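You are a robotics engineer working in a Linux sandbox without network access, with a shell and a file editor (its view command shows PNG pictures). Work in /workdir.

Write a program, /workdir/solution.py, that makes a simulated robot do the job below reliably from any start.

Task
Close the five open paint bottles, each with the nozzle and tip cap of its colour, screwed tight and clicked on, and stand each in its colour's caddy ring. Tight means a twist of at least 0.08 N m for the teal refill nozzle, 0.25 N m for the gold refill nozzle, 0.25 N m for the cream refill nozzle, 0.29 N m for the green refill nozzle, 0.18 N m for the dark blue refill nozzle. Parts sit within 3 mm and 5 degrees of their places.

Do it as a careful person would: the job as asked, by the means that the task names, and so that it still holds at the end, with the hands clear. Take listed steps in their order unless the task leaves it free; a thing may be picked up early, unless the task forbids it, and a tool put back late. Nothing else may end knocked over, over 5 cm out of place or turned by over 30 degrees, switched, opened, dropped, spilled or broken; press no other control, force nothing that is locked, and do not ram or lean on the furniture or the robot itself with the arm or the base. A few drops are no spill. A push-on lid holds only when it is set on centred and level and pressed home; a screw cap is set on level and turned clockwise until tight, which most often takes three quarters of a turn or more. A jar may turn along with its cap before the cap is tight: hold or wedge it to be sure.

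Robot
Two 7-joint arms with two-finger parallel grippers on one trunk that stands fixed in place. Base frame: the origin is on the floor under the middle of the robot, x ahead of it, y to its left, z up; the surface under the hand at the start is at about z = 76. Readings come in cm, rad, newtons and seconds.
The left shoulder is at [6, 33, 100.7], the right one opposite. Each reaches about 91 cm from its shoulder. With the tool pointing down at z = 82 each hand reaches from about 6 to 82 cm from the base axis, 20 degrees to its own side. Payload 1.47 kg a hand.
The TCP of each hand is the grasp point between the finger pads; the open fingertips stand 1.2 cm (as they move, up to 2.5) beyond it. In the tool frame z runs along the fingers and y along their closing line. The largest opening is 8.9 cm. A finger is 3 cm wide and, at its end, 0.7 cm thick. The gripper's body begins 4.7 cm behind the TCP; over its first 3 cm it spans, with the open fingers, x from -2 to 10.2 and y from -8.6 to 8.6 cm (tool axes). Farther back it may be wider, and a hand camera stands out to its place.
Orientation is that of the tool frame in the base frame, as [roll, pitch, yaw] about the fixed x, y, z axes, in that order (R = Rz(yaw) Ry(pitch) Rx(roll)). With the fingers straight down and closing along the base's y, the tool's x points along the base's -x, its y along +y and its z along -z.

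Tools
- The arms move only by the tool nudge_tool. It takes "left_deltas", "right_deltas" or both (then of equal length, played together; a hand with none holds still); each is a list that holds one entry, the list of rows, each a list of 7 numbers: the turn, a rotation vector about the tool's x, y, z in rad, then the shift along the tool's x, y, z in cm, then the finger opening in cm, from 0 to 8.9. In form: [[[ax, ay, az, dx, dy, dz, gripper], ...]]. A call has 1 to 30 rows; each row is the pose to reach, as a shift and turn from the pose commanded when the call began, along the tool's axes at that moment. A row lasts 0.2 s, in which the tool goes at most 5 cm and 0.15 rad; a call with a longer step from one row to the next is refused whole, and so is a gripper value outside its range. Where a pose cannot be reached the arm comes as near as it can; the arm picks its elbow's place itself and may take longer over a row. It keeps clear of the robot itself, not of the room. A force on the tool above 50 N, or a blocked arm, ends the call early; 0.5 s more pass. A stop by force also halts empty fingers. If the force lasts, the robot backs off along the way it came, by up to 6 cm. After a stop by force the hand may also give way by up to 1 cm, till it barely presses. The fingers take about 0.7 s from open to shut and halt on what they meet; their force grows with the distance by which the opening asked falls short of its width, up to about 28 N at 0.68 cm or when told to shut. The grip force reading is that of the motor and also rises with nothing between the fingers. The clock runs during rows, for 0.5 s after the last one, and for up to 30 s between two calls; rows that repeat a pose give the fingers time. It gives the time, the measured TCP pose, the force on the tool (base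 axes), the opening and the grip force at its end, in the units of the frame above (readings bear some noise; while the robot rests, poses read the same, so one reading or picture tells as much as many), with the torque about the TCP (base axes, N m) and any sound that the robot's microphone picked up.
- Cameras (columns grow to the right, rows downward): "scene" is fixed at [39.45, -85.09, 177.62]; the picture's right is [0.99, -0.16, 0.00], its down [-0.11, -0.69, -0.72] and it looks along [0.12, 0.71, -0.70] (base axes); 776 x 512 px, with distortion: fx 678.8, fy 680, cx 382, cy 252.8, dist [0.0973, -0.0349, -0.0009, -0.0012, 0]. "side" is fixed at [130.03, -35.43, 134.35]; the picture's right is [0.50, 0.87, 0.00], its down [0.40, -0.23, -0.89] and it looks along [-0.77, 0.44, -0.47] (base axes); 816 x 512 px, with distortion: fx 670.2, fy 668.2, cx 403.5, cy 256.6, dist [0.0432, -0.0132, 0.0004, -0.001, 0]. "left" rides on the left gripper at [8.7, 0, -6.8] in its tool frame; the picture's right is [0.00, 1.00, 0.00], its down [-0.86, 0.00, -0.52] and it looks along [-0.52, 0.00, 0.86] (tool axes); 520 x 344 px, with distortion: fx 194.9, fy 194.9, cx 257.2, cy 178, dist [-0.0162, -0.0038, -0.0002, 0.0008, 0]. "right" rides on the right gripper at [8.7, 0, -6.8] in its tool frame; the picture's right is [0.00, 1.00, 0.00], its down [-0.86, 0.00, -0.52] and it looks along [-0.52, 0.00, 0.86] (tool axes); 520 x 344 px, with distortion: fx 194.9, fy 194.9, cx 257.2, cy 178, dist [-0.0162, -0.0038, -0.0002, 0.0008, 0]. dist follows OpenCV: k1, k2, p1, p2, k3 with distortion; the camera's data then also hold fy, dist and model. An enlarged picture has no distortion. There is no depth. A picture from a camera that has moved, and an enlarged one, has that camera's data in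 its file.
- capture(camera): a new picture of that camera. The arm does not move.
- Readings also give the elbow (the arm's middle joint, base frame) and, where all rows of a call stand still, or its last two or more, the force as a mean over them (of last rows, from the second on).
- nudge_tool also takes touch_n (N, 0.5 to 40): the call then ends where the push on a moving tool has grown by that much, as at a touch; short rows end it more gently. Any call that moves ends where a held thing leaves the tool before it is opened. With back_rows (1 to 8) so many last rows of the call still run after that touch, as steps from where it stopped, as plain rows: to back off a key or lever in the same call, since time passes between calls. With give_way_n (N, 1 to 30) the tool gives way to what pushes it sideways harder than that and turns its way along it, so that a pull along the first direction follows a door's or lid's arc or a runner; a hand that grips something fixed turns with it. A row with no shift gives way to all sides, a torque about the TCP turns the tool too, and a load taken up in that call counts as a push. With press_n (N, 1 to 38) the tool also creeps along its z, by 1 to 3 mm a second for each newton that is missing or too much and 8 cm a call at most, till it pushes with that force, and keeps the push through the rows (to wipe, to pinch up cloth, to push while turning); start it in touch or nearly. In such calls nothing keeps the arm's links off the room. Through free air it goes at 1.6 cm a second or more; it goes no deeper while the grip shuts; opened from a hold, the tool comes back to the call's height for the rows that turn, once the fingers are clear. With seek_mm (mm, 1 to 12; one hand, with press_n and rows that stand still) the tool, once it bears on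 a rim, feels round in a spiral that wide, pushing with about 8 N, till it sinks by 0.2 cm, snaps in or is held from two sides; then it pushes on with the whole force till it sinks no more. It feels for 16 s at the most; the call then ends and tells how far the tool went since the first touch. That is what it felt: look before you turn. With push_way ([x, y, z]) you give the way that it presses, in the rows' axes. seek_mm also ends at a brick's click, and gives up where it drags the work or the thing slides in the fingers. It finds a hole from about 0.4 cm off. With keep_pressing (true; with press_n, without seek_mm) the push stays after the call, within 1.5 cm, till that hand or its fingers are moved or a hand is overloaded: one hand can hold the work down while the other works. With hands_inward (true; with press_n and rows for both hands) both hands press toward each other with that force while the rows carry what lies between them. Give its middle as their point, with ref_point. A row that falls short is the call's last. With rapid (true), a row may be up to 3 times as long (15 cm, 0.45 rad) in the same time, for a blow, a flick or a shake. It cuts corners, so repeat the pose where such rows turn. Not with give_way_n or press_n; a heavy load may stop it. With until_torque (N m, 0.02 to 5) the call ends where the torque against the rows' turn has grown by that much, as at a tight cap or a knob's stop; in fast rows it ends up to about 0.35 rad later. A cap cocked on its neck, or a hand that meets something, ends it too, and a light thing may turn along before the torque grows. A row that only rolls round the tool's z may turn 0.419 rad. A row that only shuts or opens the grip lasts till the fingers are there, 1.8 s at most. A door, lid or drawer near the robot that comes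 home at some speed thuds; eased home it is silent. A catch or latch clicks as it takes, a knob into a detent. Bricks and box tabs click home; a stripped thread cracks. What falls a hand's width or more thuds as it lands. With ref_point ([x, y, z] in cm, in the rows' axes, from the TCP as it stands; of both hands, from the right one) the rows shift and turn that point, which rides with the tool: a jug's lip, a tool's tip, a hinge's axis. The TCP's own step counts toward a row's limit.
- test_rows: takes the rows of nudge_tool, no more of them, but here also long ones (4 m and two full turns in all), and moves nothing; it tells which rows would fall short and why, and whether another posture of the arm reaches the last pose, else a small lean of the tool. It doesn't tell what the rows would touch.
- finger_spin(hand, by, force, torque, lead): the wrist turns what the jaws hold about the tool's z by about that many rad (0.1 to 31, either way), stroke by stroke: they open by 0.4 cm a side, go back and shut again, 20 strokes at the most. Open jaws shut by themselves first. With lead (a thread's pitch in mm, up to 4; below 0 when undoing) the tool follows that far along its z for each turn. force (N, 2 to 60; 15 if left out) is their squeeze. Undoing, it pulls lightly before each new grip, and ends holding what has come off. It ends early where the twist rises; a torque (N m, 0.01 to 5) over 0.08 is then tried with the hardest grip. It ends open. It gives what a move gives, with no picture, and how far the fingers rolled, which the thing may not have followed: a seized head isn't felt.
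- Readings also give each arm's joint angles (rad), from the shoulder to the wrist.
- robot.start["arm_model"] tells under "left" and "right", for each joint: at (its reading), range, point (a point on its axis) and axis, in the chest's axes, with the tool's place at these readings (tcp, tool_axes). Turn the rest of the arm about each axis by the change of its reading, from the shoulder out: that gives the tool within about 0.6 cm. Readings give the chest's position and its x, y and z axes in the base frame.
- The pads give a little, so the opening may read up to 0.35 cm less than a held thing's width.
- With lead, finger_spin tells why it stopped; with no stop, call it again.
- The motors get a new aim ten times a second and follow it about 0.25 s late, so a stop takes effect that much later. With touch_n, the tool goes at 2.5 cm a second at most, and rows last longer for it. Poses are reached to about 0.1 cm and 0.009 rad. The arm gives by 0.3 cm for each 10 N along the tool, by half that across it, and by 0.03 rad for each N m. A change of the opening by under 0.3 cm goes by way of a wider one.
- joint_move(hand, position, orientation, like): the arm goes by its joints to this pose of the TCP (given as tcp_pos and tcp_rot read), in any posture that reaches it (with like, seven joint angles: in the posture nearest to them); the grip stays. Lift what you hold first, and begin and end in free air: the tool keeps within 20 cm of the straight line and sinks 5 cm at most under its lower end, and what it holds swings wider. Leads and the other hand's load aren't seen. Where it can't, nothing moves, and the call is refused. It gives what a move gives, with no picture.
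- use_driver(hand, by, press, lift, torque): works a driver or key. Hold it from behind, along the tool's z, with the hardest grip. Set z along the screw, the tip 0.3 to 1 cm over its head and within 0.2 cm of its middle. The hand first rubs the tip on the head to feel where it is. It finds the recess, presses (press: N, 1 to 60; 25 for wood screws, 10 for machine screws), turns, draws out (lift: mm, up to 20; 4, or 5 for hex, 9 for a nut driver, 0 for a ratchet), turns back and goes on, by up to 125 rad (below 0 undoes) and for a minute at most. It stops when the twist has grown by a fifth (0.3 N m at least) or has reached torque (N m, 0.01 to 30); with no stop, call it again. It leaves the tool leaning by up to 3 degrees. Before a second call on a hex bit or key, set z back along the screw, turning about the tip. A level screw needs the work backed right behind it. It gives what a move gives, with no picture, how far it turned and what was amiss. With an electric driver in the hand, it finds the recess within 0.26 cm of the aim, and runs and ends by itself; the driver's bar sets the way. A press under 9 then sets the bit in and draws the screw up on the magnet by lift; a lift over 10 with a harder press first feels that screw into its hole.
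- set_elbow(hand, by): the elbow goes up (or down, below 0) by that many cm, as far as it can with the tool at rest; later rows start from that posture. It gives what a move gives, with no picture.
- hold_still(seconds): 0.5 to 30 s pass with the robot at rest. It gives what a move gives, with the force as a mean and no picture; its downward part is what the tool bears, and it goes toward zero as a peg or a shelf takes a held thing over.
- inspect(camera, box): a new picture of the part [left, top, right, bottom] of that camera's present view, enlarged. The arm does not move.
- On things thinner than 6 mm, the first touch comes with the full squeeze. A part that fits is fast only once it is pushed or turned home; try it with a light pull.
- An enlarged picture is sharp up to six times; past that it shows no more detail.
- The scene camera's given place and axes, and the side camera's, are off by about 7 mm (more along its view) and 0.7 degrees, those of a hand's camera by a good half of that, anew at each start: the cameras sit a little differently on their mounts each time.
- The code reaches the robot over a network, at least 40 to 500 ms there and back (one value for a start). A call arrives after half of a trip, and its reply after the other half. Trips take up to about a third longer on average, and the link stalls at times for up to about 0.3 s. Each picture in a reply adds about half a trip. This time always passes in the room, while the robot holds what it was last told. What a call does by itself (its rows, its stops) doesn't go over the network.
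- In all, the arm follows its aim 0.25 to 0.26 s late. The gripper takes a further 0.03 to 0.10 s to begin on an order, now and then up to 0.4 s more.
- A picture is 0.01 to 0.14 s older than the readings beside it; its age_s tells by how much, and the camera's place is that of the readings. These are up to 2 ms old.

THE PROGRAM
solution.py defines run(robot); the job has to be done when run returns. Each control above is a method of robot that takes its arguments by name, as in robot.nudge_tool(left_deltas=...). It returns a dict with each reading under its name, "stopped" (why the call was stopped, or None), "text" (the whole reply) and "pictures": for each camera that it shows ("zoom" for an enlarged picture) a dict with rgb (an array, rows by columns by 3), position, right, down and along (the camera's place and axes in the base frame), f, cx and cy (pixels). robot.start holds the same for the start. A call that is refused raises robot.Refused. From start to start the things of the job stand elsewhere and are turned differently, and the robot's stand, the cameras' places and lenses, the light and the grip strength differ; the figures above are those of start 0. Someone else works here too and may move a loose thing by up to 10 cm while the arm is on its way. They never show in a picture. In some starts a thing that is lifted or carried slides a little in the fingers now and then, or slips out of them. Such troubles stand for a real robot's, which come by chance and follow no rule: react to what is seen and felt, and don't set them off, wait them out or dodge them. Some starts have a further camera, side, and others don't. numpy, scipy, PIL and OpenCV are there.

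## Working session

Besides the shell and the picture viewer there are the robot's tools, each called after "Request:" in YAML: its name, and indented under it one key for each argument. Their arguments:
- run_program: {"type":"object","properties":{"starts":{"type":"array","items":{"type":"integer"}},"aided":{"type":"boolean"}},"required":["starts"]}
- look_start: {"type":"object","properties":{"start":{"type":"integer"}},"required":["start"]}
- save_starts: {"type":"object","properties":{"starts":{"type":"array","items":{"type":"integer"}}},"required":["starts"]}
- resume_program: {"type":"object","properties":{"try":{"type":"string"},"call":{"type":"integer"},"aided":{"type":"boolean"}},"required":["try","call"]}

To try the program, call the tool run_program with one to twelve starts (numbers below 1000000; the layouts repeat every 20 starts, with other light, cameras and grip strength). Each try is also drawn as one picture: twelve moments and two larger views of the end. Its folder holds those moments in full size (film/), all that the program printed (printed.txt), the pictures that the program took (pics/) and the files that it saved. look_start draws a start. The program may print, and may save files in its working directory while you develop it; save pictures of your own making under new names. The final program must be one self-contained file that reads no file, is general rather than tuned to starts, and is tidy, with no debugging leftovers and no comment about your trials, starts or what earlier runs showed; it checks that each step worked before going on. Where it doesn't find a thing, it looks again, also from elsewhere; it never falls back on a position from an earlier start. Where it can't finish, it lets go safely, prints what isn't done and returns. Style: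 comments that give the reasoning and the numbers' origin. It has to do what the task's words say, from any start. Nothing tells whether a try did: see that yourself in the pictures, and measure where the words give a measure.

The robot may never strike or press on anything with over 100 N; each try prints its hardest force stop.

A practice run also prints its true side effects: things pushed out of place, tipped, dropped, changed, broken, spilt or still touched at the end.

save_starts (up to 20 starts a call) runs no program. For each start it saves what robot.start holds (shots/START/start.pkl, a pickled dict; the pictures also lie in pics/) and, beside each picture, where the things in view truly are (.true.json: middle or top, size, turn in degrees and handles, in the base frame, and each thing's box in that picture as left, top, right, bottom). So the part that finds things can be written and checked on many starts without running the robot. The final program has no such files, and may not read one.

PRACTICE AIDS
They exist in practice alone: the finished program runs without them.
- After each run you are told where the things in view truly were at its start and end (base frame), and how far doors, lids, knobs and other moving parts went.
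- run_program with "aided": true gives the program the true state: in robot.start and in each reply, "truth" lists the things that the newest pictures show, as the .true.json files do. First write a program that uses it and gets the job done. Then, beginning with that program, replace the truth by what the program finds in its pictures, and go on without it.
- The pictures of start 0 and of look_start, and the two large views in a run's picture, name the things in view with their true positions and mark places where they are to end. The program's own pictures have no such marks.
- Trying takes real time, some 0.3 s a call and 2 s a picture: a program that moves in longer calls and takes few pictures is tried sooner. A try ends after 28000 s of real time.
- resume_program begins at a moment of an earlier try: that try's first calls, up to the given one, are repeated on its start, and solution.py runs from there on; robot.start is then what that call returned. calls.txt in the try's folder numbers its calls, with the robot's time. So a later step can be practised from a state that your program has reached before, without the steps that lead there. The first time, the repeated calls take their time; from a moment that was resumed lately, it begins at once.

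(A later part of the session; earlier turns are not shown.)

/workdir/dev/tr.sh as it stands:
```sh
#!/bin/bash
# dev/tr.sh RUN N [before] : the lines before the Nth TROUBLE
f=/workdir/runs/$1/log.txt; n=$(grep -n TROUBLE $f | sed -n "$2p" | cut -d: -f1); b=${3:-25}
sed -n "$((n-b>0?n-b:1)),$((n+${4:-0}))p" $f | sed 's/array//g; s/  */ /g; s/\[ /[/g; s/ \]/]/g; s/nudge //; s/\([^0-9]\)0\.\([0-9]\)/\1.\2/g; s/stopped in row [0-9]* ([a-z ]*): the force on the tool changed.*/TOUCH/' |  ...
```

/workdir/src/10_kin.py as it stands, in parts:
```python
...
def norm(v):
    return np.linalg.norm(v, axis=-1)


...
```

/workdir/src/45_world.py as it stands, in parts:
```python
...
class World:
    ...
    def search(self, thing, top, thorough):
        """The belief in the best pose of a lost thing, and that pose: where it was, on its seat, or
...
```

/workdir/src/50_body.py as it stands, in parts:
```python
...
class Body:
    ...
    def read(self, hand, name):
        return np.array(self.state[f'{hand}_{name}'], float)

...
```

View /tmp/mt.png

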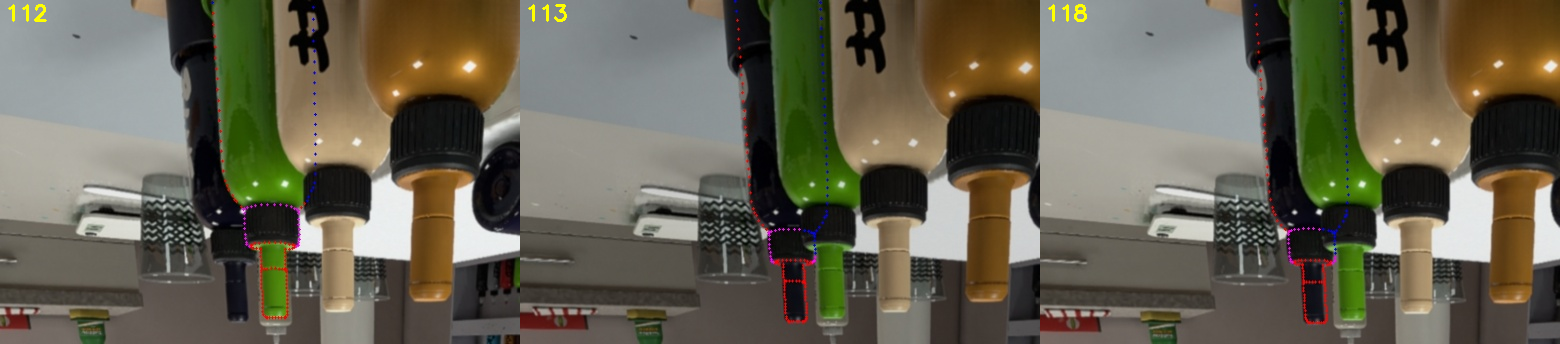

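```bash
cd /workdir; n(){ grep -n TROUBLE runs/$1/log.txt | grep -n "$2" | head -1 | cut -d: -f1; }; export W=175; echo 303; dev/tr.sh 015_start303 $(n 015_start303 "did not close") 8; echo 312; dev/tr.sh 015_start312 1 8;  dev/tr.sh 015_start312 2 4; echo 310; dev/tr.sh 015_start310 2 7; echo 301; dev/tr.sh 015_start301 $(n 015_start301 "sit right") 24
```

```text
303
 > take teal cap (1672)
 > clasp teal cap (1672)
 #324 t676 r 1r [0. 0. 0. 0. 0. 0. 2.92] -> [23.99 -43.99 111.99] F [-.3, .1, -.5] T .0 g 2.86 q7 -.173 
 #325 t682 r 26r [-.56 -.31 -2.08 20.3 -40.75 24.55 2.92] -> [55.46 -11.1 87.52] F [.4, .1, .5] T .01 g 2.86 q7 -.838 
 M35 teal cap moved [-.11 .25 -.03] turn .0 rate .93/1.0 err [-.09 .27 -.03] tilt .0/0 age 0
 #327 t684 r 2r [0. -0. 0. .17 .03 .88 2.92] -> [55.57 -11.38 86.6] F [-.5, .3, -.3] T -.01 g 2.86 q7 -.831 
 #328 t688 r 13r [-0. -0. 0. -0. 0. 6.99 2.92] {'touch_n': 4} -> [56.41 -14.75 80.54] F [.5, -.8, -.2] T .01 g 2.86 q7 -.789 
 #329 t690 r 1r [0. 0. 0. 0. 0. 0. 0.] -> [56.41 -14.72 80.56] F [.3, -.1, .9] T .01 g .0 q7 -.784 
 TROUBLE the fingers did not close on the teal cap
312
 > clasp teal cap (823)
 #147 t272 l 1r [0. 0. 0. 0. 0. 0. 2.92] -> [23.95 43.97 111.98] F [-1.0, .0, -.6] T .02 g 2.86 q7 -.103 
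 #148 t276 joint l -> [41.57 3.4 93.96] F [-.1, .9, .2] T -.02 g 2.86 q7 -2.445 
 #149 t277 l 6r [0. 0. 0. -7.69 -6.39 5.92 2.92] -> [49.16 -3.1 88.] F [-.3, .6, -.3] T .04 g 2.86 q7 -2.143 
 M9 teal cap moved [.22 .01 .01] turn .0 rate .89/1.0 err [.26 .14 .01] tilt .0/0 age 0
 #151 t279 l 2r [-0. 0. -0. -.12 -.06 1. 2.92] -> [49.33 -2.97 86.95] F [.3, .2, -1.4] T .01 g 2.86 q7 -2.138 
 #152 t283 l 13r [-0. -0. -0. -.02 -.02 6.97 2.92] {'touch_n': 4} -> [49.41 -2.98 80.12] F [-.5, .1, -.2] T -.03 g 2.86 q7 -2.082 
 #153 t284 l 1r [0. 0. 0. 0. 0. 0. 0.] -> [49.42 -2.99 80.14] F [.1, -.2, -.7] T -.02 g .01 q7 -2.08 
 TROUBLE the fingers did not close on the teal cap
 > clasp cream nozzle (1836)
 #394 t778 r 1r [0. 0. 0. 0. 0. 0. 3.76] -> [24.05 -43.95 112.04] F [-.2, -.1, .3] T -.01 g 3.78 q7 -.171 
 #395 t784 r 23r [.15 .67 -.41 33.53 -43.57 26.67 3.76] -> [68.99 -12.26 85.34] F [.0, -.6, -.2] T -.03 g 3.78 q7 1.239 
 M31 cream nozzle moved [0. 0. 0.] turn .0 rate .03/.3 err [.09 -.01 -.02] tilt 111.1/111 age 0
 TROUBLE the cream nozzle is not where it should be
310
 > clasp teal cap (2092)
 #439 t949 r 1r [0. 0. 0. 0. 0. 0. 2.92] -> [23.97 -44.04 111.99] F [1.1, .2, -.2] T -.03 g 2.92 q7 -.169 
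 #440 t953 r 14r [-.14 -.24 -1.08 13.95 -17.88 23.84 2.92] -> [42.72 -30.97 88.14] F [.2, -.5, .2] T -.02 g 2.92 q7 -.555 
 M52 teal cap moved [.01 .05 0.] turn .0 rate .90/1.0 err [-.04 -.09 0.] tilt .0/0 age 0
 #442 t955 r 2r [0. -0. -0. .14 -.07 .93 2.92] -> [42.59 -31.02 87.19] F [.7, .0, .0] T .0 g 2.96 q7 -.548 
 #443 t959 r 13r [0. -0. -0. -.04 -0. 7. 2.92] {'touch_n': 4} -> [41.32 -32.24 81.64] F [-.4, -.4, .4] T .0 g 2.96 q7 -.524 TOUCH
 # off commanded [.09 .12 1.2]
 TROUBLE the fingers met something on their way to the teal cap
301
 # off commanded [-.23 -.14 -.02]
 > watch left (3663)
 #898 t1694 joint l -> [44.79 17. 116.15] F [.2, .7, .9] T -.01 g 6.93 q7 .606 
 #899 t1696 joint l -> [39.91 15.3 98.31] F [.1, .8, -.9] T -.03 g 6.93 q7 1.293 
 > insert right (3670)
 > line_up right (3670)
 M97 cream nozzle moved [-.03 .12 .06] turn 1.3 rate .36/.8 .32/.6 err [-.21 .02 .08] tilt 1.5/3 age 0
 M97 cream bottle moved [-.17 -.18 -.06] turn .0 rate .25/.7 .55/.7 err [-.15 -.08 -.09] tilt .0/0 age 0
 #902 t1698 r 5r [0. -.02 .01 1.79 .06 -.25 0.] -> [50.73 6.87 90.41] F [.2, -.7, -.7] T .03 g 2.53 q7 .445 
 M98 cream nozzle moved [-.05 -0. .07] turn .6 rate .33/.7 .48/.7 .37/.8 .31/.7 err [-.17 .08 .1] tilt .5/4 age 0
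 M98 cream bottle moved [-.07 .13 .06] turn .0 rate .32/.7 .51/.6 .26/.7 .54/.7 err [-.22 .05 -.02] tilt .0/0 age 0
 #905 t1700 r 2r [-0. -.01 -0. -.03 .02 .07 0.] -> [50.74 6.99 90.51] F [-.4, -.3, .6] T -.01 g 2.53 q7 .44 
 #906 t1703 r 15r [0. 0. 0. 1.7 .01 -.08 0.] {'touch_n': 3} -> [50.78 6.87 89.58] F [-.2, -.9, .8] T .0 g 2.53 q7 .424 TOUCH
 # off commanded [.07 -.09 .78]
 > let_go right 4.26 (3686)
 #907 t1704 r 1r [0. 0. 0. 0. 0. 0. 4.26] -> [50.78 6.87 89.57] F [.6, .5, -.1] T .0 g 4.28 q7 .424 
 > back_out right (3687)
 #908 t1707 r 7r [0. 0. 0. -3.25 -.02 -3.11 4.26] {'touch_n': 8} -> [50.78 3.65 92.72] F [.4, .3, -.7] T -.01 g 4.28 q7 .483 
 M99 cream nozzle moved [-.56 .36 .07] turn 1.0 rate .27/.9 .64/1.0 err [-.08 .1 .07] tilt 1.0/0 age 0
 > park right (3692)
 #911 t1713 r 24r [-1.02 1.37 -.97 -21.51 26.53 -46.78 4.26] -> [23.99 -43.95 112.01] F [.2, -.1, .6] T .01 g 4.28 q7 -.07 
 > park left (3698)
 #912 t1716 joint l -> [45.46 17.88 116.35] F [.1, .8, -.4] T .0 g 6.93 q7 .552 
 #913 t1718 joint l -> [23.96 43.92 112.01] F [-.8, -.9, -.2] T -.04 g 6.93 q7 -.173 
 TROUBLE the cream nozzle does not sit right
```

```bash
cd /workdir; for r in 303 312 310 318 316 317 301; do echo $r; grep -n "^ *teal cap\|^ *green nozzle\|^ *cream nozzle" runs/015_start$r/log.txt | cut -c1-110 | head -12; done
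```

```text
303
46:    cream nozzle [79.5   3.77 77.58] b 1.51 err [ 0.17  0.15 -0.05] tilt 110.4/111 age 0
47:    green nozzle [44.26 -0.59 76.8 ] b 1.58 err [0.06 0.11 0.  ] tilt 0.0/0 age 0
49:    teal cap [ 56.52 -14.98  76.8 ] b 1.84 err [0.02 0.02 0.  ] tilt 0.0/0 age 0
522:    cream nozzle [ 63.06 -10.66  78.47] b 2.05 err [0.11 0.07 0.04] tilt 110.3/111 age 0
524:    teal cap [ 62.34 -18.73  77.45] b 1.86 err [0.02 0.02 0.05] tilt 90.0/90 age 0
312
49:    cream nozzle [ 74.97 -11.45  77.61] b 1.31 err [ 0.11  0.03 -0.03] tilt 110.6/111 age 0
50:    green nozzle [ 49.12 -39.08  76.8 ] b 2.01 err [-0.08  0.02  0.  ] tilt 0.0/0 age 0
52:    teal cap [49.34 -2.97 76.8 ] b 1.82 err [0.04 0.13 0.  ] tilt 0.0/0 age 0
220:    cream nozzle [ 74.95 -11.47  77.64] b 1.41 err [ 0.09 -0.01 -0.02] tilt 111.1/111 age 0
221:    green nozzle [ 49.12 -39.1   76.8 ] b 2.00 err [-0.08  0.    0.  ] tilt 0.0/0 age 0
223:    teal cap [53.53  5.   76.8 ] b 1.81 err [0.03 0.1  0.  ] tilt 0.0/0 age 0
533:    cream nozzle [ 74.96 -11.41  77.62] b 0.92 err [ 0.11  0.01 -0.04] tilt 111.1/111 age 0
534:    green nozzle [ 49.13 -39.06  76.8 ] b 1.99 err [-0.07  0.04  0.  ] tilt 0.0/0 age 0
310
48:    cream nozzle [ 71.27 -37.54  76.8 ] b 1.70 err [ 0.07 -0.14  0.  ] tilt 0.0/0 age 0
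49:    green nozzle [ 57.38 -17.24  76.8 ] b 1.51 err [-0.02 -0.04  0.  ] tilt 0.0/0 age 0
51:    teal cap [ 41.55 -32.14  76.8 ] b 1.65 err [-0.05 -0.14  0.  ] tilt 0.0/0 age 0
675:    cream nozzle [ 71.22 -37.52  76.8 ] b 1.78 err [ 0.02 -0.12  0.  ] tilt 0.0/0 age 0
676:    teal cap [ 43.52 -33.81  76.8 ] b 1.86 err [-0.08 -0.11  0.  ] tilt 0.0/0 age 0
318
47:    cream nozzle [ 69.74 -12.21  76.8 ] b 1.80 err [ 0.04 -0.01  0.  ] tilt 0.0/0 age 0
48:    green nozzle [45.96  8.42 76.8 ] b 1.84 err [-0.14  0.12  0.  ] tilt 0.0/0 age 0
50:    teal cap [40.4   5.49 76.8 ] b 1.79 err [-0.1   0.09  0.  ] tilt 0.0/0 age 0
318:    cream nozzle [ 69.74 -12.25  76.8 ] b 1.87 err [ 0.04 -0.05  0.  ] tilt 0.0/0 age 0
319:    green nozzle [42.67  3.77 76.8 ] b 1.82 err [-0.13  0.07  0.  ] tilt 0.0/0 age 0
320:    teal cap [40.43  5.47 76.8 ] b 1.69 err [-0.07  0.07  0.  ] tilt 0.0/0 age 0
316
48:    cream nozzle [ 56.67 -27.08  76.8 ] b 1.30 err [-0.03  0.02  0.  ] tilt 0.0/0 age 0
49:    green nozzle [ 51.44 -34.13  76.  ] b 1.57 err [-0.06  0.07  0.  ] tilt 0.0/0 age 0
51:    teal cap [36.03  8.35 76.8 ] b 1.72 err [0.03 0.15 0.  ] tilt 0.0/0 age 0
143:    cream nozzle [ 56.67 -27.09  76.8 ] b 1.37 err [-0.03  0.01  0.  ] tilt 0.0/0 age 0
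144:    green nozzle [46.15 -8.73 78.5 ] b 2.52 err [0.07 0.   0.06] tilt 110.4/111 age 0
146:    teal cap [36.04  8.34 76.8 ] b 1.69 err [0.04 0.14 0.  ] tilt 0.0/0 age 0
764:    cream nozzle [ 56.64 -27.07  76.8 ] b 1.27 err [-0.06  0.03  0.  ] tilt 0.0/0 age 0
765:    green nozzle [46.17 -8.76 78.48] b 2.87 err [ 0.1  -0.03  0.05] tilt 110.3/111 age 0
1071:    green nozzle [46.16 -8.74 78.48] b 2.87 err [ 0.07 -0.01  0.04] tilt 110.4/111 age 0
317
46:    cream nozzle [ 70.12 -26.99  76.43] b 1.94 err [ 0.11 -0.05  0.02] tilt 19.3/20 age 0
47:    green nozzle [ 56.01 -19.97  76.8 ] b 1.60 err [0.01 0.03 0.  ] tilt 0.0/0 age 0
49:    teal cap [ 54.48 -25.27  76.8 ] b 1.62 err [ 0.08 -0.07  0.  ] tilt 0.0/0 age 0
140:    cream nozzle [ 70.16 -26.99  76.42] b 2.01 err [ 0.14 -0.06  0.  ] tilt 19.1/20 age 0
141:    green nozzle [ 56.05 -19.78  76.8 ] b 1.62 err [0.05 0.02 0.  ] tilt 0.0/0 age 0
143:    teal cap [ 54.5  -25.26  76.8 ] b 1.74 err [ 0.1  -0.06  0.  ] tilt 0.0/0 age 0
301
47:    cream nozzle [ 59.31 -27.12  76.8 ] b 1.58 err [ 0.01 -0.02  0.  ] tilt 0.0/0 age 0
48:    green nozzle [55.32 -9.34 76.8 ] b 1.66 err [0.02 0.06 0.  ] tilt 0.0/0 age 0
50:    teal cap [54.02 -2.72 76.8 ] b 1.80 err [0.02 0.08 0.  ] tilt 0.0/0 age 0
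789:    cream nozzle [ 52.97 -20.74  78.47] b 2.42 err [-0.01  0.02  0.04] tilt 110.4/111 age 0
957:    cream nozzle [ 54.93 -22.11  78.48] b 2.46 err [0.01 0.03 0.05] tilt 110.3/111 age 0
1284:    cream nozzle [50.13  9.38 88.45] b 1.91 err [0.04 0.07 0.15] tilt 0.3/0 age 0
```

```bash
cd /workdir; python - <<'E'
import glob,re,numpy as np
A=[];B=[]
for f in sorted(glob.glob('runs/015_*/log.txt')):
    L=open(f).read().split('\n')
    for i,l in enumerate(L):
        if '> tighten' in l:
            m=next(x for x in L[i:] if re.match(r'\s*M\d',x)); p=next(x for x in L[i::-1] if re.match(r'\s*M\d',x))
            g=lambda m:[float(x) for x in re.search(r'moved \[(.*?)\]',m)[1].split()]+[float(x) for x in re.search(r'err \[(.*?)\]',m)[1].split()]+[float(re.search(r'tilt (\S+)/',m)[1])]
            A.append((m.split()[1],g(m))); B.append(g(p))
for c in ('teal','gold','cream','green','dark'):
    X=np.array([a for k,a in A if k==c]); print(c,'after: |moved|',np.round(np.sort(np.linalg.norm(X[:,:3],axis=1)),2),'tilt max',X[:,6].max())
B=np.array(B); print('before err z',np.round(np.percentile(B[:,5],[0,5,50,95,100]),2),'tilt',np.percentile(B[:,6],[50,95,100]))
E
```

```text
teal after: |moved| [0.09 0.09 0.12 0.13 0.16 0.16 0.17 0.21 0.22 0.23 0.23 0.24] tilt max 0.3
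gold after: |moved| [0.02 0.02 0.04 0.1  0.12 0.13 0.14 0.15 0.19 0.24 0.26 0.29] tilt max 0.4
cream after: |moved| [0.1  0.12 0.13 0.16 0.16 0.18 0.19 0.19 0.22 0.24 0.26 0.28] tilt max 0.5
green after: |moved| [0.09 0.1  0.11 0.11 0.12 0.14 0.14 0.2  0.2  0.26 0.26 0.28] tilt max 0.7
dark after: |moved| [0.06 0.09 0.1  0.1  0.11 0.18 0.19 0.21 0.22 0.23 0.23 0.28 0.32] tilt max 0.7
before err z [-0.12 -0.06  0.09  0.23  0.28] tilt [0.4 0.9 1.5]
```

```bash
cd /workdir; cp -r src /tmp/src_015; cat dev/sub.py dev/build.py; awk 'length>120{print FILENAME":"FNR": "length}' src/*; cat > dev/unused.py <<'E'
import ast,collections,re
src=open('/workdir/solution.py').read(); t=ast.parse(src)
names=collections.Counter(re.findall(r'\w+',src))
for n in ast.walk(t):
    if isinstance(n,(ast.FunctionDef,ast.ClassDef)) and names[n.name]<2 and not n.name.startswith('__'): print('unused def',n.name)
    if isinstance(n,ast.alias) and names[n.asname or n.name]<2: print('unused import',n.name)
st={n.attr for n in ast.walk(t) if isinstance(n,ast.Attribute) and isinstance(n.ctx,ast.Store)}; ld={n.attr for n in ast.walk(t) if isinstance(n,ast.Attribute) and isinstance(n.ctx,ast.Load)}
print('attrs never read',st-ld)
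for f in ast.walk(t):
    if isinstance(f,ast.FunctionDef):
        S={n.id for n in ast.walk(f) if isinstance(n,ast.Name) and isinstance(n.ctx,ast.Store)}|{a.arg for a in f.args.args}; Ld={n.id for n in ast.walk(f) if isinstance(n,ast.Name) and isinstance(n.ctx,ast.Load)}
        if S-Ld-{'_','self'}: print('unused local',f.name,S-Ld-{'_','self'})
G={n.id for s in t.body if isinstance(s,ast.Assign) for n in ast.walk(s) if isinstance(n,ast.Name) and isinstance(n.ctx,ast.Store)}
print('globals',[g for g in G if names[g]<2])
print('no docstring',[f.name for f in ast.walk(t) if isinstance(f,(ast.FunctionDef,ast.ClassDef)) and not ast.get_docstring(f) and f.end_lineno-f.lineno>5])
E
python dev/build.py; python dev/unused.py
```

```text
def sub(f,*pairs):
    p='/workdir/src/'+f; s=open(p).read()
    for a,b in zip(pairs[::2],pairs[1::2]):
        assert s.count(a)==1,(f,a,s.count(a)); s=s.replace(a,b)
    open(p,'w').write(s)
def between(f,start,end,new):
    p='/workdir/src/'+f; s=open(p).read(); assert s.count(start)==1,(start,s.count(start)); i=s.index(start); j=s.index(end,i+1) if end else len(s)
    open(p,'w').write(s[:i]+new+s[j:])
# python dev/build.py            -> final program
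# python dev/build.py MAXCALLS MAXTROUBLE [extra.py] -> with dev logging
import sys,glob
parts=[open(p).read().rstrip('\n')+'\n' for p in sorted(glob.glob('/workdir/src/*.py'))]
if len(sys.argv)>1:
    parts.append(f'_MAXCALLS, _MAXTROUBLE = {sys.argv[1]}, {sys.argv[2]}\n'+open('/workdir/dev/dbg.py').read())
    parts+=[open(p).read() for p in sys.argv[3:]]
open('/workdir/solution.py','w').write('\n\n'.join(parts))
src/20_things.py:147: 130
src/20_things.py:201: 124
src/30_vision.py:51: 122
src/45_world.py:54: 130
src/45_world.py:101: 123
src/45_world.py:130: 126
src/50_body.py:43: 124
src/50_body.py:72: 129
src/55_eyes.py:46: 121
src/55_eyes.py:65: 122
src/55_eyes.py:92: 126
src/60_plan.py:69: 123
src/60_plan.py:85: 122
src/60_plan.py:217: 125
src/60_plan.py:231: 125
src/60_plan.py:236: 129
src/60_plan.py:240: 124
src/60_plan.py:260: 123
src/60_plan.py:262: 121
src/60_plan.py:306: 130
src/60_plan.py:330: 123
src/60_plan.py:344: 125
src/70_job.py:139: 121
src/70_job.py:303: 128
attrs never read {'view'}
globals []
no docstring ['Job', 'run', '__init__', '__init__', '__init__', '__init__', '__init__', 'call', 'joint_move', '__init__', 'confirm', 'look_round']
```

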